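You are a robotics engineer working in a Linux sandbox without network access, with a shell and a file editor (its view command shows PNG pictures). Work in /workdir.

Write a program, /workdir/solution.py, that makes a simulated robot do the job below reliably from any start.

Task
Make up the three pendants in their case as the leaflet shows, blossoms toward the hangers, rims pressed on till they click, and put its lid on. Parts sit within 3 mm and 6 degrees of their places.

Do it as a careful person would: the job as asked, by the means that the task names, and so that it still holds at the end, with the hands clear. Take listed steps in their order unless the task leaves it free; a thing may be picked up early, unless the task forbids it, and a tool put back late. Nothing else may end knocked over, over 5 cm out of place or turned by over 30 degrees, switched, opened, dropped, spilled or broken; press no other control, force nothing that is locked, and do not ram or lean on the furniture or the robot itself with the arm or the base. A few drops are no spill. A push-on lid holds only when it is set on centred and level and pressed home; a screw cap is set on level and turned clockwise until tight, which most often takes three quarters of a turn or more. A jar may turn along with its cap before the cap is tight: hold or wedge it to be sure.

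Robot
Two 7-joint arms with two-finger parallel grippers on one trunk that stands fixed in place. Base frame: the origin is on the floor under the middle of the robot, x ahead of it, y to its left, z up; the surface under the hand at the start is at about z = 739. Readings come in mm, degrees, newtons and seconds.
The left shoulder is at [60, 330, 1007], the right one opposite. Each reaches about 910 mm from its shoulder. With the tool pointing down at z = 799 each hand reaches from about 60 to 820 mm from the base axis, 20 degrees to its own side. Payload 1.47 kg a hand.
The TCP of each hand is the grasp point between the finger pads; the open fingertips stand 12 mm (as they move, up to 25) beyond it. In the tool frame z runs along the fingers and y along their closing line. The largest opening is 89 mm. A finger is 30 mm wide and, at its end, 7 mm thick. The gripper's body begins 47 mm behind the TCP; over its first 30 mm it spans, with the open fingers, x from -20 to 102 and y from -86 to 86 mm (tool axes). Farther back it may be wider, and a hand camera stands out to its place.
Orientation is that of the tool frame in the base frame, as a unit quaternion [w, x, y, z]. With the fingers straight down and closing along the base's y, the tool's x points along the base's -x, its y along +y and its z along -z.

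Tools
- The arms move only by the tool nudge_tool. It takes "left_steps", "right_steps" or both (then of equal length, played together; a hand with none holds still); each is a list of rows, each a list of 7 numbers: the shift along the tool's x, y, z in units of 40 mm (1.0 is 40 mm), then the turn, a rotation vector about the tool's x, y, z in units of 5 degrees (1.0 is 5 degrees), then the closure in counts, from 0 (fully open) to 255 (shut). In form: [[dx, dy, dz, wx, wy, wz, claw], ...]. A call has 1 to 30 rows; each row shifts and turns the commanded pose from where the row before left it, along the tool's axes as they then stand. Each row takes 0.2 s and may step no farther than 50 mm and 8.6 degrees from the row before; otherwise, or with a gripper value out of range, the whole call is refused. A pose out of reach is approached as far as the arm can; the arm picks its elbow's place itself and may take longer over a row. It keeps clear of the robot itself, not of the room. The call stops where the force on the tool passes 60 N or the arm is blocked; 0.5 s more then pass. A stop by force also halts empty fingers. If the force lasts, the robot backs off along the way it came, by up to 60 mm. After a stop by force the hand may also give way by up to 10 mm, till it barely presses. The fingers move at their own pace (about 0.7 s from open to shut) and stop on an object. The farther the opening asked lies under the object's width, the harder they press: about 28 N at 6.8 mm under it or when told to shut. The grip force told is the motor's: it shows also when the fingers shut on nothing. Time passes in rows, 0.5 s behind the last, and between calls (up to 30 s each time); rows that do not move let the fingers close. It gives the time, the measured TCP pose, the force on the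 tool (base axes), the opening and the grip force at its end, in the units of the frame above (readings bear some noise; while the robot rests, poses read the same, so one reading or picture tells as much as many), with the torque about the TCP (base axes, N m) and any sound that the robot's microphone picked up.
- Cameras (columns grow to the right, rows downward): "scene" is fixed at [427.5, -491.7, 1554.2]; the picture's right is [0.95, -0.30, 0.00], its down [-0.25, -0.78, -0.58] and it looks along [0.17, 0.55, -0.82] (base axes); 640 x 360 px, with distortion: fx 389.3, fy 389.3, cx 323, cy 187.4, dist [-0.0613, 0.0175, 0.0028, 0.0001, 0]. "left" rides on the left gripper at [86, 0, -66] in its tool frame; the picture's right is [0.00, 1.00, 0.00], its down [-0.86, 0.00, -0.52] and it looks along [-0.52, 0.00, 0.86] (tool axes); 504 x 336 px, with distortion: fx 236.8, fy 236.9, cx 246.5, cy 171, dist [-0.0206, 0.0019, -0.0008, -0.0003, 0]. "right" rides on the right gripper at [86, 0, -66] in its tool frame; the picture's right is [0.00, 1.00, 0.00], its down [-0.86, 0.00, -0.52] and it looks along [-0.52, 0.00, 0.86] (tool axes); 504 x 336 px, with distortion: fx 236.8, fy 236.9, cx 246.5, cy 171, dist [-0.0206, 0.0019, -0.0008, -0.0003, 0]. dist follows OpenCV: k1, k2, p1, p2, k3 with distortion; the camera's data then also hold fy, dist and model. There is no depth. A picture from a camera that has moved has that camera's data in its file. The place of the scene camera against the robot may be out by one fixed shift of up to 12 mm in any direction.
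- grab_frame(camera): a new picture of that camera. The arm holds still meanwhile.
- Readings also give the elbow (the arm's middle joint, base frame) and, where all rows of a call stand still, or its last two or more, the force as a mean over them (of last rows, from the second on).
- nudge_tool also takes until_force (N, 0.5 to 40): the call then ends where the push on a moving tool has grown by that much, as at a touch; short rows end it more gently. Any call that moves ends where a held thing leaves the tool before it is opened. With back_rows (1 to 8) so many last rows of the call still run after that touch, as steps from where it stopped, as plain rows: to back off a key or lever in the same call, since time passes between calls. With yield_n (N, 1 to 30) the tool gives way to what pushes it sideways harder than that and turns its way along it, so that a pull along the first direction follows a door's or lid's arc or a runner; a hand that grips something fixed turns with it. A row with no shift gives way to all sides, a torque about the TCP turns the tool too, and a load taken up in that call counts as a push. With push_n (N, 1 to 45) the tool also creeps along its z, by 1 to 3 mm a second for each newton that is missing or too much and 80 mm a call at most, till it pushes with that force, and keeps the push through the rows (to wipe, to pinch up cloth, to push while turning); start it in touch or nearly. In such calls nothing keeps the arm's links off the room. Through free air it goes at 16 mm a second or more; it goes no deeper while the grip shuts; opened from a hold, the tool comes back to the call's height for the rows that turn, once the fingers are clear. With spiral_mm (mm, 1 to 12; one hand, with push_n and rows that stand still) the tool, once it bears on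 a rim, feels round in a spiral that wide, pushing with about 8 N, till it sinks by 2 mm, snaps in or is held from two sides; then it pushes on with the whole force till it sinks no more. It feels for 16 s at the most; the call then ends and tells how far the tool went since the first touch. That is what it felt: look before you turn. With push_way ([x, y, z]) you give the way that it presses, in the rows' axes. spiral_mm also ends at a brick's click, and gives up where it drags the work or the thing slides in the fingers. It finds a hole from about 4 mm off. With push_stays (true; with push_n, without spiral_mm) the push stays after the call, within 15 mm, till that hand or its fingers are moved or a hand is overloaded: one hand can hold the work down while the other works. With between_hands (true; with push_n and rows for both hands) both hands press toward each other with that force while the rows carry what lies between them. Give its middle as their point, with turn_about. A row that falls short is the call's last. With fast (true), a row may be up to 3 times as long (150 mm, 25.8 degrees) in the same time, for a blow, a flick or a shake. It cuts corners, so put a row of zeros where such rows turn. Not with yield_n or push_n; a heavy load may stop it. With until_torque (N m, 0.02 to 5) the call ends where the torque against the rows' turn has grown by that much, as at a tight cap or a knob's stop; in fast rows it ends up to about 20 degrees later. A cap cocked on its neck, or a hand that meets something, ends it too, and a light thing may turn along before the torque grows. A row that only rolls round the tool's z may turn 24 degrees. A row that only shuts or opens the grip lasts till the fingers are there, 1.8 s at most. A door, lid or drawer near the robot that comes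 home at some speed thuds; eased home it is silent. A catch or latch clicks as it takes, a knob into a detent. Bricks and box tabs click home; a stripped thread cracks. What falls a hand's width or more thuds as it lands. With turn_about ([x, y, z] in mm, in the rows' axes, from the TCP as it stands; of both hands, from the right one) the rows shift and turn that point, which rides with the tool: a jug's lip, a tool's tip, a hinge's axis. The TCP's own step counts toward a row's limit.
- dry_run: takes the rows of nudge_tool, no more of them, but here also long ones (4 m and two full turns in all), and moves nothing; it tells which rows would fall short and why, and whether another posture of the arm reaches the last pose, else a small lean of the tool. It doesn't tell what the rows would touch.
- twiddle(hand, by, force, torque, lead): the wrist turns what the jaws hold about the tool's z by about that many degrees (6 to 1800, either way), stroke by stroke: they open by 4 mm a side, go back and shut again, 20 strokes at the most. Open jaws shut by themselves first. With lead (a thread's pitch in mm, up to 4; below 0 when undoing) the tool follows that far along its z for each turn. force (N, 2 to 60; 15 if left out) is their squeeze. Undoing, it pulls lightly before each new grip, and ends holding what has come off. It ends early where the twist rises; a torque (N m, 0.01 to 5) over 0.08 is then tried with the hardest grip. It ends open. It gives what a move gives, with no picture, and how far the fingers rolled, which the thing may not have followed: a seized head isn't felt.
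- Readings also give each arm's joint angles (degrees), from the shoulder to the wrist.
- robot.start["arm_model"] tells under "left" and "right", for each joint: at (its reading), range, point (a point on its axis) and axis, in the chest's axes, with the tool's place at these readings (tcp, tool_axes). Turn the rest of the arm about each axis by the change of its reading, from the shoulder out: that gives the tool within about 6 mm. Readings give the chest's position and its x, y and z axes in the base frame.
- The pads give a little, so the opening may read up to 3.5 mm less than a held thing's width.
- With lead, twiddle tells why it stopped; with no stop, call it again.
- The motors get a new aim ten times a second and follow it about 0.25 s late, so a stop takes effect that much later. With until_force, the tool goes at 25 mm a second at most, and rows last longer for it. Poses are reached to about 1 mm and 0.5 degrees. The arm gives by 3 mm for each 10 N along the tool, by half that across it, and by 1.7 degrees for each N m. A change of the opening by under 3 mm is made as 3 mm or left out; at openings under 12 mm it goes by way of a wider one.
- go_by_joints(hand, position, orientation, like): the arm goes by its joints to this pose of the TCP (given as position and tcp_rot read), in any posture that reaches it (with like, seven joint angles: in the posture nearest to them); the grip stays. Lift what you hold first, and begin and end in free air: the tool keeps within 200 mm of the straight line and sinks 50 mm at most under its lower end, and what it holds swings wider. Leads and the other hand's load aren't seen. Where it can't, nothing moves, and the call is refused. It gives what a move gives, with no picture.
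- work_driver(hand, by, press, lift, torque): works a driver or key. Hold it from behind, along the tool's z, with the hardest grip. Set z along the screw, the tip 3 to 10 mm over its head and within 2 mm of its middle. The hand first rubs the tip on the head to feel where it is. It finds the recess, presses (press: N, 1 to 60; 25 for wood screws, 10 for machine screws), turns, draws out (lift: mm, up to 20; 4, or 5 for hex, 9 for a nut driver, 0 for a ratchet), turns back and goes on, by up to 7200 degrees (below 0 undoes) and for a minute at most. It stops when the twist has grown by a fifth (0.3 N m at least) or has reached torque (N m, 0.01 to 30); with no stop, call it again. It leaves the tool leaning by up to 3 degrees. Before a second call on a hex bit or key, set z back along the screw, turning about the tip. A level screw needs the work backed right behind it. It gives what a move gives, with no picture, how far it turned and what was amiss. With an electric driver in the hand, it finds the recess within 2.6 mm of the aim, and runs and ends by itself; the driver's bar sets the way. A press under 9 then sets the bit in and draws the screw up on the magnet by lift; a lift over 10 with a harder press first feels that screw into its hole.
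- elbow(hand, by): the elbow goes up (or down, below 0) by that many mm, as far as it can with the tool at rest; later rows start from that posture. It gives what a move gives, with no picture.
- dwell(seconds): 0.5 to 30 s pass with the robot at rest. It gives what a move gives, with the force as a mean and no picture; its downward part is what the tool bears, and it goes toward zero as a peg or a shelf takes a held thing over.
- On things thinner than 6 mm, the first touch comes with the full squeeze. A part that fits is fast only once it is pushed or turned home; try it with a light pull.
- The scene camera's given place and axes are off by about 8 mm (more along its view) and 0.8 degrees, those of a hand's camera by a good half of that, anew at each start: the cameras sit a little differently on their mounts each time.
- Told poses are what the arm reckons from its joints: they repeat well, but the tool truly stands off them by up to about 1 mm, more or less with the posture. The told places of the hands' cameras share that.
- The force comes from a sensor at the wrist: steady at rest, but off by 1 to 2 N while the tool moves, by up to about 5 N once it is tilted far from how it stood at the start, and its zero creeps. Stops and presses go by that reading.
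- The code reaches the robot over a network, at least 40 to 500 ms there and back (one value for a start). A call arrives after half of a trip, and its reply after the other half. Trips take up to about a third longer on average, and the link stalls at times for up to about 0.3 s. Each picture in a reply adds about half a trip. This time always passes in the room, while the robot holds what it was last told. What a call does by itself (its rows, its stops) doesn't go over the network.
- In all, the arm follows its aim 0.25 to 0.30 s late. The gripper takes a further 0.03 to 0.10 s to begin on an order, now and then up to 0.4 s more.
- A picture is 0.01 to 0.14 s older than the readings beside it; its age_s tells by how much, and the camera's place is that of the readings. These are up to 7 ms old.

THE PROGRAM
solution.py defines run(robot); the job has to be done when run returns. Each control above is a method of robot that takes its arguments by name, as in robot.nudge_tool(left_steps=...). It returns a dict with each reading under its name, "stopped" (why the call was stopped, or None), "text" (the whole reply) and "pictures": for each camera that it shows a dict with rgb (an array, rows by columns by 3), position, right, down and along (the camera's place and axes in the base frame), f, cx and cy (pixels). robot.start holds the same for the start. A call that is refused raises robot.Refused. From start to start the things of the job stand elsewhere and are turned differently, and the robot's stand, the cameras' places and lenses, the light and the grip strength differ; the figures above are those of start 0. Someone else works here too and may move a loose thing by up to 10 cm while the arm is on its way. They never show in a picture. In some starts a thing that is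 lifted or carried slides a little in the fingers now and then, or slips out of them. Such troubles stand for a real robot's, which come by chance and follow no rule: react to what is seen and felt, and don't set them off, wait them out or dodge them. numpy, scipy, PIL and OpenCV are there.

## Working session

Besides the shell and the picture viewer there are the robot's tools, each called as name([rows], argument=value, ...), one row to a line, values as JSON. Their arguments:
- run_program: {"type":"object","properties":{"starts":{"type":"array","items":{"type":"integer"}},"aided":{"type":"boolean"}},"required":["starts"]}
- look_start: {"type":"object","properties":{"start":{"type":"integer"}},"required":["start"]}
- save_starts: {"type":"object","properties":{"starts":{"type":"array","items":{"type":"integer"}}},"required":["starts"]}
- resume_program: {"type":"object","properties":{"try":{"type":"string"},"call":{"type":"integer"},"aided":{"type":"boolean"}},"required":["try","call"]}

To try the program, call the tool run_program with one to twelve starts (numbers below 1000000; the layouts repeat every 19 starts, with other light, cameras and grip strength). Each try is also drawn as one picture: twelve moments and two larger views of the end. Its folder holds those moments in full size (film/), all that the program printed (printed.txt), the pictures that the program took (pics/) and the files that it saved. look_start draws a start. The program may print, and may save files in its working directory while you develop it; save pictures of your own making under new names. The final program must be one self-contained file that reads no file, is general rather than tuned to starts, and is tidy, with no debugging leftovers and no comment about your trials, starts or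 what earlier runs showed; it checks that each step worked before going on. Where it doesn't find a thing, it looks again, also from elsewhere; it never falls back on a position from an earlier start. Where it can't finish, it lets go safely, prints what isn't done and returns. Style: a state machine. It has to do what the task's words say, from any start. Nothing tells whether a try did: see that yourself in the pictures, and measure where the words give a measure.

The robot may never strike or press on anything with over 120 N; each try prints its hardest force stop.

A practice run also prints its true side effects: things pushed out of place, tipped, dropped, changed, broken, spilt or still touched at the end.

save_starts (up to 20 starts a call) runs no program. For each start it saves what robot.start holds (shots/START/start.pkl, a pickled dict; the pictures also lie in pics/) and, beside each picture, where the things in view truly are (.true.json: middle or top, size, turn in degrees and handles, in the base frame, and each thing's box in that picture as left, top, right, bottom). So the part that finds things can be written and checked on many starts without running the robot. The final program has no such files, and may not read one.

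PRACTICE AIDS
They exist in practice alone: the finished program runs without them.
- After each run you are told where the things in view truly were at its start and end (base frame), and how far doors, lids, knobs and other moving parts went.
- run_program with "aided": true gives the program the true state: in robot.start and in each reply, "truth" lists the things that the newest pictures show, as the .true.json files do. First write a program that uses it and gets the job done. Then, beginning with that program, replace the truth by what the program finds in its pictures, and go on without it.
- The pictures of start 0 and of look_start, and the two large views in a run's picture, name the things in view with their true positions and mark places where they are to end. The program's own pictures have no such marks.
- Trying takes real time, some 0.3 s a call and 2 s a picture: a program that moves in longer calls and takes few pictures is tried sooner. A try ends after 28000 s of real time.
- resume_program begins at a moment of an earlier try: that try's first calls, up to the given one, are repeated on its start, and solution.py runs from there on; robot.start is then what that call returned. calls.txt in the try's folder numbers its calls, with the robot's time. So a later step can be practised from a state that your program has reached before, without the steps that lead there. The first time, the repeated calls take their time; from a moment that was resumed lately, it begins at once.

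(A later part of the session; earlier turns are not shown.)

```bash
cd /workdir; sed -n 1,520p solution.py
```

```text
"""Make up three pendants in their case and put the lid on.

The hand cameras survey the table and are calibrated on the case. Then, in the
leaflet's order, each part is looked at, picked, measured in the fingers,
lowered into its place by feel and checked; rims and lid are pressed home.
Lengths are in mm, angles in degrees, forces in N, poses in the base frame.
"""
import enum
from contextlib import suppress
from dataclasses import dataclass, replace
from functools import cached_property
from itertools import product

import cv2
import numpy as np
from scipy.optimize import least_squares, linear_sum_assignment
from scipy.spatial import cKDTree
from scipy.spatial.transform import Rotation


# ------------------------------------------------------------------ geometry

DOWN = np.diag([-1.0, 1.0, -1.0])


def rotation(x=0.0, y=0.0, z=0.0):
    """The rotation matrix of a rotation vector."""
    return cv2.Rodrigues(np.radians([x, y, z]).astype(float))[0]


def rotation_vector(matrix):
    return Rotation.from_matrix(matrix).as_rotvec(degrees=True)


def wrap(angle, period=360.0):
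    return (angle + period / 2) % period - period / 2


def length(vector):
    return np.linalg.norm(vector, axis=-1)


def best(scored):
    """Of tuples that begin with a score, the one with the highest."""
    return max(scored, key=lambda entry: entry[0])


def grid(xs, ys):
    """All pairs (x, y), in an array of len(ys) x len(xs) x 2."""
    return np.stack(np.meshgrid(xs, ys), -1).astype(float)


def at_height(xy, z):
    xy = np.asarray(xy, float)
    return np.concatenate([xy, np.broadcast_to(z, xy.shape[:-1])[..., None]], -1)


class Pose:
    """A position p and an orientation R."""

    def __init__(self, p=(0, 0, 0), R=np.eye(3)):
        self.p, self.R = np.array(p, float), R

    @staticmethod
    def level(p, yaw):
        return Pose(p, rotation(z=yaw))

    @staticmethod
    def tool(p, yaw, pitch=0.0):
        """Fingers down. At yaw 0 the camera is on the robot's side; pitch swings the fingers toward it."""
        return Pose(p, rotation(z=yaw) @ rotation(y=pitch) @ DOWN)

    def __matmul__(self, other):
        return Pose(self.p + self.R @ other.p, self.R @ other.R)

    def __call__(self, points):
        return np.asarray(points, float) @ self.R.T + self.p

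    @property
    def inverse(self):
        return Pose(-self.R.T @ self.p, self.R.T)

    @property
    def yaw(self):
        return np.degrees(np.arctan2(-self.R[0, 1], self.R[1, 1]))

    @property
    def tilt(self):
        return np.degrees(np.arccos(min(1.0, abs(self.R[2, 2]))))

    def moved(self, shift):
        return Pose(self.p + shift, self.R)

    def raised(self, dz):
        return self.moved([0, 0, dz])

    def at_z(self, z):
        return self.raised(z - self.p[2])

    def turned(self, angle):
        """Turned about its own z axis."""
        return Pose(self.p, self.R @ rotation(z=angle))


@dataclass(frozen=True)
class Outline:
    """An ellipse or, with a corner radius, a rounded rectangle; a, b are half sizes."""
    a: float
    b: float
    corner: float = None

    def grown(self, d):
        return Outline(self.a + d, self.b + d, self.corner and max(self.corner + d, 0.5))

    def sample(self, spacing=1.5):
        """Points along the outline and their outward normals."""
        a, b, r = self.a, self.b, self.corner

        def steps(span):
            n = max(1, round(span / spacing))
            return (np.arange(n) + 0.5) / n
        if r is None:
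            t = steps((a + b) * np.pi / 4) * np.pi / 2
            points = np.c_[a * np.cos(t), b * np.sin(t)]
            normals = np.c_[b * np.cos(t), a * np.sin(t)]
        else:
            u, v, t = steps(a - r), steps(b - r), steps(r * np.pi / 2) * np.pi / 2
            arc = np.c_[np.cos(t), np.sin(t)]
            points = np.r_[np.c_[a + 0 * v, v * (b - r)], arc * r + [a - r, b - r],
                           np.c_[u * (a - r), b + 0 * u]]
            normals = np.r_[np.c_[1 + 0 * v, 0 * v], arc, np.c_[0 * u, 1 + 0 * u]]
        mirrors = [(1, 1), (-1, 1), (-1, -1), (1, -1)]
        normals = normals / length(normals)[:, None]
        return np.vstack([points * m for m in mirrors]), np.vstack([normals * m for m in mirrors])

    def distance(self, xy):
        """About how far points lie outside the outline (below 0: inside)."""
        if self.corner is None:
            return length(xy) * (1 - 1 / np.maximum(length(xy / [self.a, self.b]), 1e-6))
        q = np.abs(xy) - [self.a - self.corner, self.b - self.corner]
        return length(np.maximum(q, 0)) + np.minimum(q.max(-1), 0) - self.corner

    def width(self, angle):
        """The width between two pads that close along this direction."""
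        way = np.array([np.cos(np.radians(angle)), np.sin(np.radians(angle))])
        return 2 * (self.sample(0.5)[0] @ way).max()

    def prism(self, bottom, top):
        points = self.sample(4.0)[0]
        return np.r_[at_height(points, bottom), at_height(points, top)]


# ---------------------------------------------------------- the things' shapes
# Proportions of the kit. Its actual size is measured on the case. A thing's
# origin is the middle of its underside; +y is the way to hanger and blossom.

SHAPES = {"oval": Outline(15.2, 20.85), "round": Outline(17.85, 17.85),
          "square": Outline(16.1, 16.1, 5.0)}
SYMMETRY = {"oval": 180, "round": 0, "square": 90}
POCKETS = {"oval": (-67.0, -5.72), "round": (0.0, -5.72), "square": (67.0, -5.72)}
MAT_BORDER = 6.58
PLINTH, PLINTH_TOP = Outline(109.8, 45.65, 3.0), 14.5
FELT, FELT_TOP = Outline(102.1, 37.9, 3.0), 21.1
LID, LID_TOP, LID_WALL = Outline(108.76, 44.5, 1.5), 28.2, 5.4
KNOB, KNOB_BOTTOM, KNOB_TOP = Outline(8.45, 8.45), 37.0, 46.2
EYE, EYE_HOLE, EYE_OFFSET, EYE_TOP = Outline(5.56, 5.56), Outline(2.9, 2.9), 6.85, 2.6
BORDER = {"setting": 2.0, "glass": 0.08, "rim": 4.1}
WALL_TOP = {"setting": 8.1, "glass": 7.6, "rim": 8.3}
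DOME_RISE = 3.8
BEADS = 36
FENCE_TOP, PIN_TOP = 3.0, 7.0
# How high over the table each thing sits in the end.
SEAT = {"setting": FELT_TOP, "glass": FELT_TOP + 3.5, "rim": FELT_TOP + 4.4, "lid": PLINTH_TOP + 0.6}
# The flower, in parts of the glass's half sizes: the blossom's x, y and radius;
# each leaf's x, y, half length and lean.
BLOSSOM = (0.0, 0.31, 0.48)
LEAVES = ((-0.235, -0.315, 0.28, -25), (0.3, -0.37, 0.28, 25),
          (-0.17, -0.65, 0.18, -15), (0.22, -0.685, 0.18, 20))
# The outline of the rose, which alone shows how the round glass is turned.
ROSE = ((-5.6, 15.1), (-6.6, 14.4), (-7.2, 12.4), (-9.7, 10.7), (-8.8, 5.6), (-7.7, 4.2),
        (-8.2, 1.2), (-7.0, -1.6), (-7.0, -2.8), (-8.5, -3.2), (-8.8, -4.0), (-5.6, -7.1),
        (-0.7, -8.1), (-1.1, -10.4), (-5.6, -10.2), (-6.4, -11.0), (-4.8, -12.3), (-1.0, -13.4),
        (0.3, -15.7), (0.2, -13.5), (4.0, -13.4), (6.3, -11.5), (3.8, -10.9), (0.1, -12.0),
        (0.2, -9.2), (5.2, -9.0), (8.0, -7.2), (9.7, -5.1), (9.3, -4.3), (6.7, -4.1),
        (2.1, -6.0), (1.0, -5.9), (1.7, -3.7), (4.1, -2.6), (7.4, -2.4), (9.9, 1.0),
        (9.6, 2.9), (8.4, 4.2), (8.7, 6.9), (7.9, 7.9), (8.6, 11.3), (8.2, 12.3),
        (7.0, 12.9), (3.7, 12.6), (0.2, 14.7), (-2.7, 14.2))

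NEAR, FAR, ALL = 1, -1, 0


def edge_row(outline, z, side, spacing=1.5, centre=(0, 0), keep=None, brighter=0):
    """Samples of an edge, as rows of point, outward normal, side and polarity.

    side tells where the edge shows: on the side NEAR the camera, the FAR one or ALL round.
    brighter is 1 if the outside is the brighter side, -1 if the inside is, 0 if unknown.
    """
    points, normals = outline.sample(spacing)
    if keep:
        chosen = keep(points, normals)
        points, normals = points[chosen], normals[chosen]
    ones = np.ones(len(points))
    return np.c_[points + centre, z * ones, normals, 0 * ones, side * ones, brighter * ones]


def straight(points, normals):
    return np.abs(normals).max(1) > 0.999


def clear_of_fence(shape):
    """Selects the stretches of a pocket's outline on which no fence stands."""
    def keep(points, normals):
        angle = np.degrees(np.arctan2(points[:, 1] / shape.b, np.abs(points[:, 0]) / shape.a))
        return (np.abs(angle) < 27) | ((angle > 70) & (angle < 80))
    return keep


def case_edges():
    rows = [edge_row(shape.grown(MAT_BORDER), FELT_TOP, ALL, 2.0, POCKETS[name],
                     clear_of_fence(shape), brighter=-1) for name, shape in SHAPES.items()]
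    return np.vstack(rows + [edge_row(FELT, FELT_TOP - 0.4, FAR, 4.0, keep=straight),
                             edge_row(PLINTH, PLINTH_TOP, FAR, 4.0, keep=straight)])


def lid_edges(seated=False):
    inner = LID.grown(-LID_WALL)
    rows = [edge_row(LID, 0.0, NEAR, 3.0, keep=straight),
            edge_row(LID.grown(-0.25), LID_TOP, ALL, 3.0, keep=straight),
            edge_row(inner, LID_TOP - 0.1, ALL, 3.0, keep=straight),
            edge_row(KNOB, KNOB_TOP - 0.2, FAR), edge_row(KNOB, KNOB_BOTTOM, NEAR)]
    if not seated:
        rows.append(edge_row(inner.grown(0.15), 0.0, FAR, 3.0, keep=straight))
    return np.vstack(rows)


def eye_edges(shape, overturned):
    centre = (0, shape.b + BORDER["setting"] + EYE_OFFSET)
    top = WALL_TOP["setting"] + 0.3 if overturned else EYE_TOP

    def free(points, normals):
        return normals[:, 1] > -0.6
    return np.vstack([edge_row(EYE, top - EYE_TOP + 0.1, NEAR, 1.0, centre, free),
                      edge_row(EYE, top, FAR, 1.0, centre, free),
                      edge_row(EYE_HOLE, top - 0.6, ALL, 1.0, centre)])


def dome(shape, xy):
    """The points of a glass's top over xy, and how far out they lie (1 at its edge)."""
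    out = length(xy) / np.maximum(length(xy) - shape.distance(xy), 1.0)
    return at_height(xy, WALL_TOP["glass"] + DOME_RISE * np.clip(1 - out ** 2, 0, 1)), out


def rose_edges():
    rows = []
    for a, b in zip(np.array(ROSE), np.roll(ROSE, -1, 0)):
        count = max(1, round(length(b - a)))
        points, _ = dome(SHAPES["round"], a + np.outer((np.arange(count) + 0.5) / count, b - a))
        rows += [[*point, *(b - a)[::-1] * [1, -1] / length(b - a), 0, ALL, 1] for point in points]
    return np.array(rows)


def part_edges(kind, shape, seated=False):
    """The edges of a part, without eye or flower; seated: without the hidden foot."""
    outer, top = shape.grown(BORDER[kind]), WALL_TOP[kind]
    foot = [] if seated else [edge_row(outer, 0.1, NEAR, 3.0 if kind == "glass" else 1.5)]
    if kind == "glass":
        return np.vstack(foot + [edge_row(outer, top, ALL, brighter=-1)])
    if kind == "setting":
        return np.vstack(foot + [edge_row(outer.grown(-0.15), top + 0.3, FAR),
                                 edge_row(outer.grown(-0.9), top - 1.0, ALL),
                                 edge_row(outer.grown(-0.9), 3.2, FAR)])
    return np.vstack(foot + [edge_row(outer.grown(-0.2), top - 0.15, FAR),
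                             edge_row(outer.grown(-0.7), top - 0.15, NEAR),
                             edge_row(outer.grown(-5.23), top + 0.15, NEAR),
                             edge_row(outer.grown(-5.5), top + 0.15, FAR),
                             edge_row(outer.grown(-4.4), 4.16, FAR)])


def pendant_edges():
    """The finished pendants in the case's frame: they show through the lid where the case is."""
    pieces = [(rose_edges(), "glass", "round")]
    for form, shape in SHAPES.items():
        pieces += [(part_edges("rim", shape, seated=True), "rim", form),
                   (eye_edges(shape, overturned=False), "setting", form)]
    return np.vstack([edges + np.r_[POCKETS[form], SEAT[kind], np.zeros(5)] for edges, kind, form in pieces])


def bead_line(shape, count):
    """Evenly spaced points along the ring of beads on a rim."""
    xy = shape.grown(BORDER["rim"] - 2.2).sample(0.1)[0]
    xy = xy[np.argsort(np.arctan2(xy[:, 1], xy[:, 0]))]
    way = np.cumsum(length(xy - np.roll(xy, 1, 0)))
    return at_height(xy[np.searchsorted(way, np.arange(count) * way[-1] / count)], WALL_TOP["rim"] + 0.2)


def underside_edges(kind, shape):
    """The edges of a part that lies upside down; its origin is then below its top face."""
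    outer, top = shape.grown(BORDER[kind]), WALL_TOP[kind] + 0.3
    if kind == "glass":
        return np.vstack([edge_row(outer, DOME_RISE, NEAR), edge_row(outer, DOME_RISE + top, ALL)])
    rows = [edge_row(outer, 0.1, NEAR), edge_row(outer, top, ALL)]
    if kind == "rim":
        rows += [edge_row(outer.grown(-1.8), WALL_TOP[kind], ALL), edge_row(outer.grown(-5.2), 0.1, FAR)]
    return np.vstack(rows)


def scaled(edges, scale):
    return edges * np.r_[scale, scale, scale, np.ones(5)]


def fingertip(opening):
    """How far the fingertips stand beyond the TCP at this opening."""
    return np.interp(opening, [0, 19, 33, 40, 47, 54, 68, 89],
                     [24.4, 25.0, 24.3, 23.8, 23.1, 21.9, 18.8, 11.8])


def finger_boxes(opening):
    """The corners of boxes that enclose the two fingers, in the tool frame."""
    y, z = opening / 2, fingertip(opening)
    spans = [(16, y - 0.3, y + 7.5, z - 45, z + 0.5), (16, y, y + 14, z - 50, z - 16),
             (14, y, y + 40, z - 62, z - 42)]
    return [np.array([[a, sign * b, c] for a in (-x, x) for b in (y0, y1) for c in (z0, z1)])
            for x, y0, y1, z0, z1 in spans for sign in (1, -1)]


# -------------------------------------------------------------------- vision

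def lookup(image, uv, method=cv2.INTER_LINEAR):
    if not uv.size:
        return np.zeros(uv.shape[:-1] + image.shape[2:], np.float32)
    uv = uv.astype(np.float32)
    return cv2.remap(image, uv[..., 0], uv[..., 1], method)


def blur(image, sigma):
    return cv2.GaussianBlur(image, (0, 0), sigma)


def gradients(image):
    smooth = blur(image, 0.5)
    return cv2.Scharr(smooth, -1, 1, 0) / 32, cv2.Scharr(smooth, -1, 0, 1) / 32


def edge_field(image, valid):
    """Sharp edges as (cos, sin) of twice their direction, and their strength (0 to 1)."""
    gx, gy = (g - blur(g, 2.5) for g in gradients(image))
    xx, yy, xy = (blur(term.sum(2), 0.7) for term in (gx * gx, gy * gy, gx * gy))
    total = cv2.dilate(xx + yy, np.ones((3, 3))) + 2 * np.median((xx + yy)[valid]) + 0.3
    return np.dstack([xx - yy, 2 * xy, xx + yy]) / total[..., None]


class View:
    """A hand camera's picture.

    tool is the TCP's pose at that moment. mount is the camera's shift and turn from its
    told place; all views of a camera share this array, and the calibration fills it in.
    """

    def __init__(self, picture, tool, opening, mount):
        self.picture, self.tool, self.opening, self.mount = picture, tool, opening, mount
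        self.told = self.told_pose(picture)
        self.rgb = np.asarray(picture["rgb"], np.float32)

    @staticmethod
    def told_pose(picture):
        u, _, v = np.linalg.svd(np.array([picture[k] for k in ("right", "down", "along")], float).T)
        return Pose(picture["position"], u @ v)

    @property
    def camera(self):
        return self.told @ Pose(self.mount[:3], rotation(*self.mount[3:]))

    @cached_property
    def gradient(self):
        return gradients(self.rgb)

    @cached_property
    def brightness(self):
        return blur(self.rgb.mean(2), 2.5) + 15

    @cached_property
    def edges(self):
        return edge_field(self.rgb, self.free() > 0)

    @cached_property
    def specks(self):
        """Where small bright spots show, such as the beads on a rim (0 to 1)."""
        light = blur(np.log(self.rgb.mean(2) + 20), 0.8)
        xx, yy, xy = (cv2.Sobel(light, -1, *order) / 4 for order in ((2, 0), (0, 2), (1, 1)))
        peaks = np.clip((-(xx + yy) / 2 - np.hypot((xx - yy) / 2, xy)) / 0.04 - 0.4, 0, 1)
        return cv2.dilate(peaks, cv2.getStructuringElement(cv2.MORPH_ELLIPSE, (5, 5))) * self.free()

    def project(self, points):
        return self.pixels(self.camera.inverse(points))

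    def pixels(self, local):
        """Where points that are given in the camera's frame show."""
        lens, depth = self.picture, np.maximum(local[..., 2], 1.0)
        x, y = local[..., 0] / depth, local[..., 1] / depth
        k1, k2, p1, p2, k3 = lens.get("dist", (0,) * 5)
        r = np.minimum(x * x + y * y, 4.0)
        gain = 1 + r * (k1 + r * (k2 + r * k3))
        u = x * gain + 2 * p1 * x * y + p2 * (r + 2 * np.minimum(x * x, 4.0))
        v = y * gain + 2 * p2 * x * y + p1 * (r + 2 * np.minimum(y * y, 4.0))
        return np.stack([lens["cx"] + lens["f"] * u, lens["cy"] + lens.get("fy", lens["f"]) * v], -1)

    def free(self, hidden_by=(), margin=2):
        """A mask of the pixels that neither the fingers nor the given convex bodies cover."""
        covered = np.zeros(self.rgb.shape[:2], np.uint8)
        for body in [self.tool(box) for box in finger_boxes(self.opening)] + list(hidden_by):
            corners = np.clip(self.project(body), -3000, 3000).round().astype(np.int32)
            cv2.fillConvexPoly(covered, cv2.convexHull(corners), 1)
        covered[[0, 1, -2, -1]] = covered[:, [0, 1, -2, -1]] = 1
        return 1.0 - cv2.dilate(covered, np.ones((2 * margin + 1,) * 2, np.uint8)).astype(np.float32)

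    def visible(self, edges, pose, free):
        """The edge samples in sight: rows, points, pixels, pixel normals, d pixel / d point."""
        points, normals = pose(edges[:, :3]), edges[:, 3:6] @ pose.R.T
        to_camera = self.camera.p - points
        facing = (to_camera * normals).sum(1) / length(to_camera)
        uv = self.project(points)
        seen = (edges[:, 6] == ALL) | (edges[:, 6] * facing > 0.03)
        seen &= lookup(free, uv[None], cv2.INTER_NEAREST)[0] > 0
        points, normals, uv = points[seen], normals[seen], uv[seen]
        slope = (self.project(points[:, None] + 0.1 * np.eye(3)) - uv[:, None]) / 0.1
        along = np.einsum("nk,nkj->nj", np.cross(pose.R[:, 2], normals), slope)
        across = along[:, ::-1] * [-1, 1] / (length(along)[:, None] + 1e-9)
        across *= np.sign(np.einsum("nk,nkj,nj->n", normals, slope, across))[:, None]
        return edges[seen], points, uv, across, slope

    def marks(self, edges, pose, free, reach):
        """Find the picture's edge near each sample in sight, up to twice reach away (pixels).

        Gives points, pixels, pixel normals, d offset / d point, offsets and weights.
        """
        seen, points, uv, across, slope = self.visible(edges, pose, free)
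        pull = np.einsum("nkj,nj->nk", slope, across)
        steps = np.arange(-2 * reach - 1, 2 * reach + 1.01, 0.5)
        line = uv[:, None] + steps[:, None] * across[:, None]
        rise = sum(lookup(g, line, cv2.INTER_CUBIC) * across[:, k, None, None]
                   for k, g in enumerate(self.gradient))
        strength = np.sqrt((rise ** 2).mean(2)) * (seen[:, 7:] * rise.sum(2) >= 0)
        weight = strength / (strength + 0.08 * lookup(self.brightness, uv[:, None]) + 1e-6)
        before, here, after = strength[:, :-2], strength[:, 1:-1], strength[:, 2:]
        weight, steps = weight[:, 1:-1] * ((here > before) & (here >= after)), steps[1:-1]
        peak = np.arange(len(uv)), (weight * np.exp(-0.5 * (steps / reach) ** 2)).argmax(1)
        bend = np.minimum(before[peak] - 2 * here[peak] + after[peak], -1e-6)
        offset = steps[peak[1]] + np.clip((before - after)[peak] / bend, -1, 1) / 4
        return points, uv, across, pull, offset, weight[peak]

    def follow(self, field, points, normals, tangents, sides):
        """How well an edge field follows a model, for many poses of its samples at once."""
        camera = self.camera
        axes, rays = np.float32(camera.R), points - np.float32(camera.p)
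        seen = sides * np.einsum("nmk,nmk->nm", rays, normals) <= 0
        local, way = rays @ axes, tangents @ axes
        x, y = (way[..., k] * local[..., 2] - local[..., k] * way[..., 2] for k in (0, 1))
        found = lookup(field, self.pixels(local))
        along = (found[..., 0] * (y * y - x * x) - found[..., 1] * 2 * x * y) / (x * x + y * y + 1e-6)
        return (along * seen).sum(1) / (seen.sum(1) + 1)

    def plan(self, points, steepest=58.0):
        """The picture laid out on a grid of points, and how far each point can be trusted."""
        uv, ray = self.project(points), points - self.camera.p
        upright = -ray[..., 2] / length(ray)
        trust = lookup(self.free(margin=7), uv, cv2.INTER_NEAREST)
        trust *= np.clip((upright - np.cos(np.radians(steepest))) * 5, 0, 1)
        uv = np.clip(uv, 0, np.array(self.rgb.shape[1::-1]) - 1)
        return lookup(self.rgb, uv), trust.astype(np.float32)


def agreement(edges, pose, views, shifts=np.zeros((1, 2)), masks=None):
    """How well the pictures' edges follow the model (up to 1), for each level shift of it."""
    total, count = np.zeros(len(shifts)), 0.1 * len(edges)
    for view, free in zip(views, masks or [view.free() for view in views]):
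        _, points, uv, across, slope = view.visible(edges, pose, free)
        camera, (x, y) = view.camera, across.T
        nearness = 1 / camera.inverse(points)[:, 2]
        for batch in np.array_split(np.arange(len(shifts)), len(shifts) // 400 + 1):
            farther = 1 + np.outer(shifts[batch] @ camera.R[:2, 2], nearness)
            moves = np.tensordot(shifts[batch], slope[:, :2], (1, 1)) / np.maximum(farther, 0.2)[..., None]
            found = lookup(view.edges, uv + moves)
            total[batch] += found[..., 0] @ (x * x - y * y) + found[..., 1] @ (2 * x * y)
        count += len(uv)
    return total / count


def search(edges, pose, views, radius, step, turns=(0,), hidden_by=()):
    """The best agreement, with its pose, among shifts and turns of a pose."""
    line = np.arange(-radius, radius + step / 2, step)
    shifts, masks = grid(line, line).reshape(-1, 2), [view.free(hidden_by) for view in views]
    scores = np.array([agreement(edges, pose.turned(t), views, shifts, masks) for t in turns])
    i, j = np.unravel_index(scores.argmax(), scores.shape)
    return scores[i, j], pose.turned(turns[i]).moved(at_height(shifts[j], 0))


def fit(edges, pose, views, slack, reaches=(2, 1.5, 1, 1), hidden_by=()):
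    """Fit a model to the pictures' edges; gives the agreement and the pose.

    slack tells how far the pose may be out: level shift, height, tilt, yaw.
    """
    spread = np.array(slack, float)[[0, 0, 1, 2, 2, 3]] + 1e-3
    masks, total = [view.free(hidden_by) for view in views], np.zeros(6)
    for reach in reaches:
        marks = [view.marks(edges, pose, free, reach) for view, free in zip(views, masks)]
        points, _, _, pull, offset, weight = (np.concatenate(column) for column in zip(*marks))
        J, step = np.c_[pull, np.radians(np.cross(points - pose.p, pull))], np.zeros(6)
        for tolerance in np.array([1.0, 0.6, 0.4, 0.3, 0.3]) * reach:
            w = 4 * weight ** 2 / (1 + ((offset - J @ step) / tolerance) ** 2) / reach ** 2
            step = np.linalg.solve(J.T @ (J * w[:, None]) + np.diag(spread ** -2.0),
                                   J.T @ (w * offset) - total / spread ** 2)
        total += step
        pose = Pose(pose.p + step[:3], rotation(*step[3:]) @ pose.R)
    return agreement(edges, pose, views, masks=masks)[0], pose


def leaders(scores, xy, count, each):
    """The indices of the best scores, with no more than each from one patch of the table."""
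    patches = np.floor(xy / 18) @ [1, 1000]
    order = np.lexsort((-scores, patches))
```

```bash
cd /workdir; sed -n 521,1000p solution.py
```

```text
    order = order[np.arange(len(order)) - np.searchsorted(patches[order], patches[order]) < each]
    return order[np.argsort(-scores[order])[:count]]


def credit(attitude):
    """Seen edge on, a ring fits any straight edge, so such a fit counts for less."""
    return 0.7 + 0.3 * attitude[..., 2, 2]


def roam(edges, beads, pose, views, radius, height, random):
    """Poses of any attitude, around and over a pose, at which a model fits well.

    Many random poses climb in the pictures' blurred edges, which are sharpened step by step.
    beads are the points, if any, at which the thing shows bright specks.
    """
    a, b = np.abs(edges[:, :2]).max(0)
    swing = 1 / np.array([b, a, max(a, b) / 2])
    edges = edges[np.linspace(0, len(edges) - 1, 90).astype(int)]
    model = np.float32([edges[:, :3], edges[:, 3:6], np.cross([0, 0, 1], edges[:, 3:6])])

    def attitudes(states):
        return pose.R @ Rotation.from_euler("XYZ", states[..., 3:]).as_matrix()

    def rate(states, fields):
        turns = np.float32(attitudes(states))
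        points, normals, tangents = model[:, None] @ turns.transpose(0, 2, 1)
        points += states[:, None, :3]
        spots, total = beads @ turns.transpose(0, 2, 1) + states[:, None, :3], 0.0
        for view, (field, specks) in zip(views, fields):
            total += view.follow(field, points, normals, tangents, edges[:, 6])
            total += lookup(specks, view.project(spots)).sum(1) / (3 * len(beads) + 1)
        return credit(turns) * total
    places = pose.p + random.uniform([-radius, -radius, 0], [radius, radius, height], (40000, 3))
    states = np.c_[places, random.laplace(0, [6, 6, 10], places.shape) * swing]
    for sigma, count, each, tries in ((3.0, 600, 16, 40), (1.8, 200, 8, 60), (0.9, 70, 4, 100)):
        fields = [(blur(view.edges[..., :2] * view.free()[..., None], sigma), blur(view.specks, sigma))
                  for view in views]
        scores = np.concatenate([rate(some, fields) for some in np.array_split(states, 40)])
        chosen = leaders(scores, states[:, :2], count, each)
        states, scores = states[chosen], scores[chosen]
        for _ in range(tries):
            trials = states + random.normal(0, 0.4 * sigma, states.shape) * np.r_[1, 1, 2, 2 * swing]
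            rated = rate(trials, fields)
            states[rated > scores] = trials[rated > scores]
            scores = np.maximum(rated, scores)
    return [Pose(state[:3], attitudes(state)) for state in states[leaders(scores, states[:, :2], 16, 2)]]


def sight_case(pose, view, radius):
    """The case in the picture of a camera that is not yet calibrated."""
    edges, ray = case_edges(), pose.p - view.camera.p
    found = [search(edges[::2], pose.moved(ray * k), [view], radius, 2.0, (-3, 0, 3))
             for k in np.arange(-0.12, 0.13, 0.03)]
    return best(fit(edges, pose, [view], (10, 15, 1.5, 5), (4, 3, 2, 1.5, 1, 1))
                for _, pose in sorted(found, key=lambda entry: entry[0])[-3:])


def calibrate(series):
    """Fill in the cameras' mounts from a series of (view, pose of the case in it) for each.

    Gives the table's height, the kit's scale and the largest error that is left (pixels).
    """
    marks = [[] for _ in series]
    for rows, sightings in zip(marks, series):
        for view, pose in sightings:
            points, uv, across, _, offset, weight = view.marks(case_edges(), pose, view.free(), 1)
            rows.append((view, pose.inverse(points), uv + across * offset[:, None], across, weight))

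    def errors(x):
        found = []
        for rows, own in zip(marks, x[2:].reshape(-1, 9)):
            case = Pose.level([*own[6:8], x[0]], own[8])
            for view, points, uv, across, weight in rows:
                view.mount[:] = own[:6]
                found.append(weight * ((view.project(case(points * x[1])) - uv) * across).sum(1))
        return found

    def residuals(x):
        mounts = x[2:].reshape(-1, 9)[:, :6] / [5, 5, 8, 0.6, 0.6, 0.6]
        return np.concatenate(errors(x) + [0.3 * mounts.ravel()])
    last = [sightings[-1] for sightings in series]
    first = np.concatenate([[last[0][1].p[2], 1.0]]
                           + [np.r_[view.mount, pose.p[:2], pose.yaw] for view, pose in last])
    x = least_squares(residuals, first, loss="soft_l1", f_scale=0.2, x_scale="jac").x
    return x[0], x[1], max(np.percentile(np.abs(error), 70) for error in errors(x))


def read_flower(shape, pose, scale, views, period):
    """Read a glass's flower: how well it shows (up to 1) and the turn that aligns the pose with it."""
    line = np.arange(-21, 21.1, 0.5)
    xy = grid(line, line)
    top, radius = dome(shape, xy)
    leaf, bloom, seen = (np.zeros(radius.shape, np.float32) for _ in range(3))
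    for view in views:
        uv = view.project(pose(top * scale))
        free = lookup(view.free(), uv, cv2.INTER_NEAREST) * (radius < 0.88)
        border = (free > 0) & (radius > 0.7)
        if border.sum() > 100:
            tint = np.log(lookup(view.rgb, uv) + 8)
            tint -= tint.mean(2, keepdims=True)
            tint -= np.median(tint[border], 0)
            green = np.minimum(tint[..., 1] - tint[..., 0], tint[..., 1] - tint[..., 2])
            leaf += free * np.clip(green / 0.25, 0, 1)
            bloom += free * np.clip(length(tint) / 0.2 - 0.7, 0, 1) * (green < 0)
            seen += free
    leaf, bloom = leaf / np.maximum(seen, 1), bloom / np.maximum(seen, 1)
    size, unit = np.array([shape.a, shape.b]), xy[length(xy) < 5] / 5
    disc = (unit * BLOSSOM[2] + BLOSSOM[:2]) * size
    blades = np.vstack([(unit * [half, half / 3]) @ rotation(z=lean).T[:2, :2] + (x, y)
                        for x, y, half, lean in LEAVES]) * size
    turns = np.arange(0, 360, period or 0.5)
    spin = np.array([rotation(z=t)[:2, :2] for t in turns])

    def cover(image, spots):
        return lookup(image, (np.einsum("tij,nj->tni", spin, spots) - line[0]) * 2).mean(1)
    leaves, blossom = cover(leaf, blades), cover(bloom, disc)
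    i = (leaves + blossom).argmax()
    return min(2 * leaves[i], 1.0) * min(1.5 * blossom[i], 1.0), turns[i]


def read_eye(edges, pose, views, period):
    """Find a setting's eye: how well it shows and the turn that aligns the pose with it."""
    masks = [view.free() for view in views]
    shifts = grid([-0.7, 0, 0.7], [-0.7, 0, 0.7]).reshape(-1, 2)
    turns = np.arange(0, 360, period or 3)
    scores = [agreement(edges, pose.turned(t), views, shifts, masks).max() for t in turns]
    return max(scores), turns[np.argmax(scores)]


def read_beads(shape, pose, scale, views):
    """How well a rim's beads show (up to 1): the brightness around it ripples at their spacing."""
    line = pose(bead_line(shape, 256) * scale)[None]
    light = [np.log(lookup(view.rgb, view.project(line))[0].mean(1) + 20) for view in views]
    power = (np.abs(np.fft.rfft(light)) ** 2).mean(0)
    off = np.abs(np.arange(len(power)) - BEADS)
    ripple = np.sqrt(power[off < 2].mean() / (power[(off > 2) & (off < 8)].mean() + 1e-6))
    return np.clip((ripple - 1.6) / 3.3, 0, 1)


class TableMap:
    """Pictures laid out on the table's plane, one cell to the millimetre."""
    XS, YS = np.arange(220.0, 940.0), np.arange(-620.0, 560.0)

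    def __init__(self, views, z):
        self.views, self.z = views, z

    def cells(self, height, step=1):
        return at_height(grid(self.XS[::step], self.YS[::step]), self.z + height)

    def peaks(self, score, step, least, apart):
        """The places where a map of scores peaks, best first."""
        size = int(apart / step) | 1
        rows, columns = np.nonzero((score == cv2.dilate(score, np.ones((size, size)))) & (score > least))
        order = np.argsort(-score[rows, columns])
        return [(r, c, np.array([self.XS[c * step], self.YS[r * step], self.z]))
                for r, c in zip(rows[order], columns[order])]

    def rings(self, height=6.0):
        """The places around which the edges run in a ring of a part's size."""
        xy = grid(np.arange(-27, 28), np.arange(-27, 28))
        band = (length(xy) > 14) & (length(xy) < 24.5)
        angle = 2 * np.arctan2(xy[..., 1], xy[..., 0])
        kernels = [(f(angle) * band / band.sum()).astype(np.float32) for f in (np.cos, np.sin)]
        total, weight = 0.0, 0.3
        for view in self.views:
            image, trust = view.plan(self.cells(height))
            if trust.any():
                edges = edge_field(image, trust > 0) * trust[..., None]
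                total = total + sum(cv2.filter2D(edges[..., k], -1, kernels[k]) for k in (0, 1))
                weight = weight + cv2.blur(trust, (41, 41))
        return [place for _, _, place in self.peaks(blur(total / weight, 1.5), 1, 0.04, 41)]

    def frames(self, tint, pattern, height, span):
        """Poses at which a large pattern stands out in a tint, a weighting of the logarithms of the colours.

        pattern selects pairs of areas among points in its frame: one with more of the tint, one with less.
        """
        step = 4
        cells, total, weight = self.cells(height, step), 0.0, 1e-3
        for view in self.views:
            image, trust = view.plan(cells, 62.0)
            if trust.any():
                value, share = np.log(image + 10) @ tint, trust * (400 / length(cells - view.camera.p)) ** 10
                total, weight = total + (value - np.median(value[trust > 0])) * share, weight + share
        image = (total / weight).astype(np.float32)
        xy = at_height(grid(np.arange(-34, 35), np.arange(-34, 35)) * step, 0)

        def contrast(more, less):
            kernel = np.float32(more / more.sum() - less / less.sum())
            return cv2.filter2D(image, -1, kernel, borderType=cv2.BORDER_CONSTANT)
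        yaws = np.arange(0, span, 5)
        scores = np.min([[contrast(*areas) for areas in pattern((xy @ rotation(z=yaw))[..., :2])]
                         for yaw in yaws], 1)
        return [Pose.level(place, yaws[scores[:, r, c].argmax()])
                for r, c, place in self.peaks(scores.max(0), step, 0.03, 100)[:6]]

    def cases(self):
        """Where dark green felt with three gaps shows."""
        def pattern(xy):
            felt = np.min([SHAPES[n].distance(xy - POCKETS[n]) for n in SHAPES], 0) > MAT_BORDER
            felt &= FELT.distance(xy) < 0
            return [(felt, ~felt & (FELT.distance(xy) < 16))]
        return self.frames([-1.5, 1, 0], pattern, FELT_TOP, 360)

    def lids(self):
        """Where a dark, not green frame of the lid's size shows."""
        def pattern(xy):
            out = np.abs(LID.distance(xy) + LID_WALL / 2)
            walls = (np.concatenate([xy, -xy], -1) - [LID.a, LID.b] * 2).argmax(-1)
            return [((walls == k) & (out < 5), (walls == k) & (np.abs(out - 22) < 6)) for k in range(4)]
        return self.frames([0.5, -1.5, 0], pattern, LID_TOP / 2, 180)

    def clutter(self, step=4):
        """The cells where all views see sharp edges or which none sees: anything but bare table."""
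        cells, least = self.cells(0.0, step), np.inf
        for view in self.views:
            gx, gy = (g - blur(g, 2.5) for g in view.gradient)
            contrast = blur(np.sqrt((gx * gx + gy * gy).mean(2)) / view.brightness, 0.7)
            sharp = view.edges[..., 2] * np.minimum(contrast / 0.04, 1)
            busy = lookup(cv2.dilate(blur(sharp, 2.0), np.ones((7, 7))), view.project(cells))
            least = np.minimum(least, np.where(view.plan(cells, 62.0)[1] > 0, busy, np.inf))
        return cells[least > 0.3][:, :2]


# ---------------------------------------------------------------------- arms

class Setback(Exception):
    """A step did not go as expected."""


class Slip(Setback):
    """What was held has left the fingers."""


class Missing(Setback):
    """Something has to be looked for all over the table."""


class Arm:
    """One arm with its gripper and camera.

    Rows are steps from the commanded pose, which is not told: aim is its estimate.
    """
    WRIST_BACK, WRIST_OFFSET, SPAN = 247.0, 76.0, 634.0
    FULLY_OPEN = 88.8

    def __init__(self, robot, name, readings):
        self.robot, self.name, self.readings = robot, name, readings
        self.side = 1 if name == "left" else -1
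        self.shoulder = np.add(readings["chest position"], readings["arm_model"][name]["point"][0])
        self.mount, self.heard = np.zeros(6), ""
        self.claw = self.counts(self.opening)
        self.aim = self.pose

    @property
    def pose(self):
        w, x, y, z = self.readings[self.name + "_tcp_rot"]
        return Pose(self.readings[self.name + "_position"], Rotation.from_quat([x, y, z, w]).as_matrix())

    @property
    def opening(self):
        return self.readings[self.name + "_grip_width"]

    @property
    def contorted(self):
        """Whether the arm has drifted far from its plain elbow-up posture."""
        return (np.abs(self.readings[self.name + "_joint angles"][::2]) > [100, 55, 90, 168]).any()

    def counts(self, opening):
        return int(np.clip(round(255 * (1 - opening / self.FULLY_OPEN)), 0, 255))

    def bearing(self, point):
        x, y = point[:2] - self.shoulder[:2]
        return np.degrees(np.arctan2(y, x))

    def outward(self, point):
        """The yaw at which the wrist is in the middle of its range: camera away from the shoulder."""
        return self.bearing(point) + 180

    def roll(self, pose):
        return wrap(pose.yaw - self.outward(pose([0, 0, -self.WRIST_BACK])))

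    def overreach(self, pose):
        """How much too far from the shoulder a pose lies (below 0: in reach)."""
        x, y, z = pose.inverse(self.shoulder)
        return np.hypot(z + self.WRIST_BACK, np.hypot(x, y) - self.WRIST_OFFSET) - self.SPAN

    def in_reach(self, pose):
        """The pose, drawn toward the shoulder as far as needed."""
        inward = rotation(z=self.bearing(pose.p)) @ [-1, 0, 0]
        for _ in range(3):
            pose = pose.moved(inward * 1.2 * max(self.overreach(pose), 0))
        return pose

    def line(self, start, end, step):
        """Poses along a straight line, on which the wrist turns the way round that its range allows."""
        turn = wrap(end.yaw - start.yaw)
        swing = wrap(self.bearing(end.p) - self.bearing(start.p)) + self.roll(end) - self.roll(start)
        turn += 360 * round((swing - turn) / 360)
        first, last = (rotation_vector(rotation(z=-p.yaw) @ p.R @ DOWN) for p in (start, end))
        count = int(max(length(end.p - start.p) / step, np.hypot(turn, length(last - first)) / 7)) + 1
        return [Pose(start.p + k * (end.p - start.p),
                     rotation(z=start.yaw + k * turn) @ rotation(*first + k * (last - first)) @ DOWN)
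                for k in np.arange(1, count + 1) / count]

    def note(self, reply):
        self.readings.update(reply)
        self.heard += reply.get("heard") or ""
        return reply

    def play(self, poses, **options):
        """One call along the poses. Gives why it was stopped, or None."""
        steps = [a.inverse @ b for a, b in zip([self.aim] + poses, poses)]
        rows = [[*(s.p / 40).tolist(), *(rotation_vector(s.R) / 5).tolist(), self.claw] for s in steps]
        stopped = self.note(self.robot.nudge_tool(**{self.name + "_steps": rows}, **options))["stopped"]
        aim, pose = poses[-1], self.pose
        if stopped:
            aim = min(poses, key=lambda p: abs(p.p[2] - pose.p[2])).at_z(pose.p[2])
        shift, turn = pose.p - aim.p, rotation_vector(pose.R @ aim.R.T)
        share = 0.25 if length(shift) < 1.5 and length(turn) < 0.7 else 1.0
        self.aim = Pose(aim.p + share * shift, rotation(*share * turn) @ aim.R)
        if "left the tool" in (stopped or ""):
            raise Slip(f"something slipped out of the {self.name} hand")
        return stopped

    def move(self, *goals, step=40.0, leeway=8.0):
        """Through free air, by way of the goals; the arm may fall short by leeway."""
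        def filled(corners):
            return [pose for ends in zip([self.aim] + corners, corners) for pose in self.line(*ends, step)]
        poses = filled([self.in_reach(pose) for pose in filled(list(goals))[:-1]] + [goals[-1]] * 3)
        while poses:
            stretch, poses = poses[:30], poses[30:]
            stopped = self.play(stretch)
            miss = self.aim.inverse @ stretch[-1]
            if stopped or length(miss.p) > leeway or length(rotation_vector(miss.R)) > leeway / 2:
                raise Setback(f"the {self.name} arm did not get there ({stopped or 'fell short'})")
            poses = filled(poses)

    def swing(self, goal):
        """By the joints, into the plain elbow-up posture. For an empty hand high over the table."""
        x, y, z = goal([0, 0, -self.WRIST_BACK]) - self.shoulder
        bend = np.clip(np.hypot(np.hypot(x, y) - self.WRIST_OFFSET, z) / 650, 0, 1)
        like = [-self.side * self.bearing(goal.p), 60 * bend - 20, 0, 190 - 130 * bend, 0, 50,
                self.side * self.roll(goal)]
        self.note(self.robot.go_by_joints(
            hand=self.name, position=goal.p.tolist(), like=[float(angle) for angle in like],
            orientation=np.roll(Rotation.from_matrix(goal.R).as_quat(), 1).tolist()))
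        self.aim = self.pose
        if length(self.aim.p - goal.p) > 10:
            raise Setback(f"the {self.name} arm did not swing there")

    def grip(self, opening):
        self.claw = self.counts(opening)
        self.play([self.aim] * 2)

    def touch(self, goal, force=4.0):
        """Sink toward a pose until the push has grown by force. Tells if it touched."""
        step = max(length(goal.p - self.aim.p) / 29, 1.0)
        return bool(self.play(self.line(self.aim, goal, step), until_force=force))

    @property
    def pressing_way(self):
        """The way to press without dragging: under load the arm gives by turning about its shoulder."""
        drop, reach = self.shoulder[2] - self.aim.p[2], length((self.aim.p - self.shoulder)[:2])
        return rotation(z=self.bearing(self.aim.p)) @ [-drop, 0, -reach] / np.hypot(drop, reach)

    def press(self, force, step=2.0):
        """From a touch, push down with this force and ease off again."""
        start, way = self.aim, self.pressing_way
        poses = [start.moved(way * depth) for depth in np.arange(step, 8 + 1.3 * force, step)]
        if not self.play(poses, until_force=force):
            self.aim = poses[-1]
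            self.play(poses[::-6] + [start] * 2)

    def feel_round(self):
        """Search in a small spiral for the place where what is held sinks."""
        way = (self.aim.R.T @ self.pressing_way).tolist()
        self.play([self.aim] * 6, push_n=10, push_way=way, spiral_mm=2.5)

    def twist(self, angle):
        """From a touch, bear down lightly and turn about the vertical."""
        low = self.aim.moved(self.pressing_way * 2.5)
        self.play([low] * 3 + [low.turned(-angle * min(k / 12, 1)) for k in range(1, 15)])

    def lift(self, height):
        """Straight up from a contact, which may have left the commanded pose below the true one."""
        self.play([self.aim.raised(height * share) for share in (0.5, 1, 1, 1)])

    def look(self):
        picture = self.note(self.robot.grab_frame(camera=self.name))["pictures"][self.name]
        return View(picture, self.pose, self.opening, self.mount)


def hand_points(opening):
    """Points on the fingers, the camera and the gripper's body, in the tool frame."""
    y, z = opening / 2, fingertip(opening)
    finger = [(y, z), (y + 7, z), (y + 8, z - 12), (y + 14, z - 24), (y + 22, z - 42), (y + 42, z - 60)]
    return np.array([[x, sign * b, c] for x in (-15, -5, 5, 15) for sign in (1, -1) for b, c in finger]
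                    + [[x, b, -47] for x in (72, 102) for b in (-17, 17)]
                    + [[x, b, -85] for x in (-55, 40) for b in (-55, 0, 55)]
                    + [[-60, b, -135] for b in (-40, 0, 40)], float)


def lowest_tip(tool, opening):
    return tool(hand_points(opening)[:48])[:, 2].min()


# ----------------------------------------------------------------- the table

@dataclass(eq=False)
class Thing:
    """A part or the lid. pose is None while it is not known where it lies;
    last is where the fingers had it, or went for it, last."""
    kind: str
    form: str = ""
    pose: Pose = None
    last: Pose = None
    overturned: bool = False
    tries: int = 0
    setbacks: int = 0
    home: bool = False
    done: bool = False

    def __str__(self):
        return f"{self.form} {self.kind}".strip()

    @property
    def outline(self):
        return LID if self.kind == "lid" else SHAPES[self.form].grown(BORDER[self.kind])

    @property
    def handle(self):
        """The outline that the fingers take."""
        return KNOB if self.kind == "lid" else self.outline

    @property
    def top(self):
        return {"lid": LID_TOP, "glass": WALL_TOP["glass"] + DOME_RISE}.get(self.kind, 8.6)

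    @property
    def wall_bottom(self):
        """An overturned glass rests on its dome."""
        return DOME_RISE if self.overturned and self.kind == "glass" else 0.0

    @property
    def period(self):
        """The turn after which its outline is the same again; 0 if it always is."""
        return SYMMETRY.get(self.form, 180)

    @property
    def has_heading(self):
        """Whether one can see how it is turned."""
        return self.form != "round" or self.kind == "setting" or self.kind == "glass" and not self.overturned

    def edges(self, seated=False, marks=True):
        """Its edge model; without marks, it is the same after a turn by the period."""
        if self.kind == "lid":
            return lid_edges(seated)
        shape = SHAPES[self.form]
        rows = [underside_edges(self.kind, shape) if self.overturned
                else part_edges(self.kind, shape, seated)]
        if marks and self.kind == "setting":
            rows.append(eye_edges(shape, self.overturned))
        elif marks and str(self) == "round glass" and not self.overturned:
            rows.append(rose_edges())
        return np.vstack(rows)


class Table:
    """What is known of the table and the things on it."""
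    # How far a seated thing may be seen off its seat: sideways, below, above, turned, tilted.
    LEEWAY = {"setting": (2.5, 2.0, 2.0, 5.0, 4.5), "glass": (2.5, 2.0, 3.6, 5.0, 4.5),
              "rim": (2.5, 2.0, 3.2, 5.0, 4.5), "lid": (3.0, 2.0, 2.4, 3.0, 2.5)}

    def __init__(self, z):
        self.z, self.scale, self.case, self.clutter = z, 1.0, None, None
        self.lid = Thing("lid")
        self.parts = [Thing(kind, form) for kind in ("setting", "glass", "rim") for form in SHAPES]
        self.things = self.parts + [self.lid]
```

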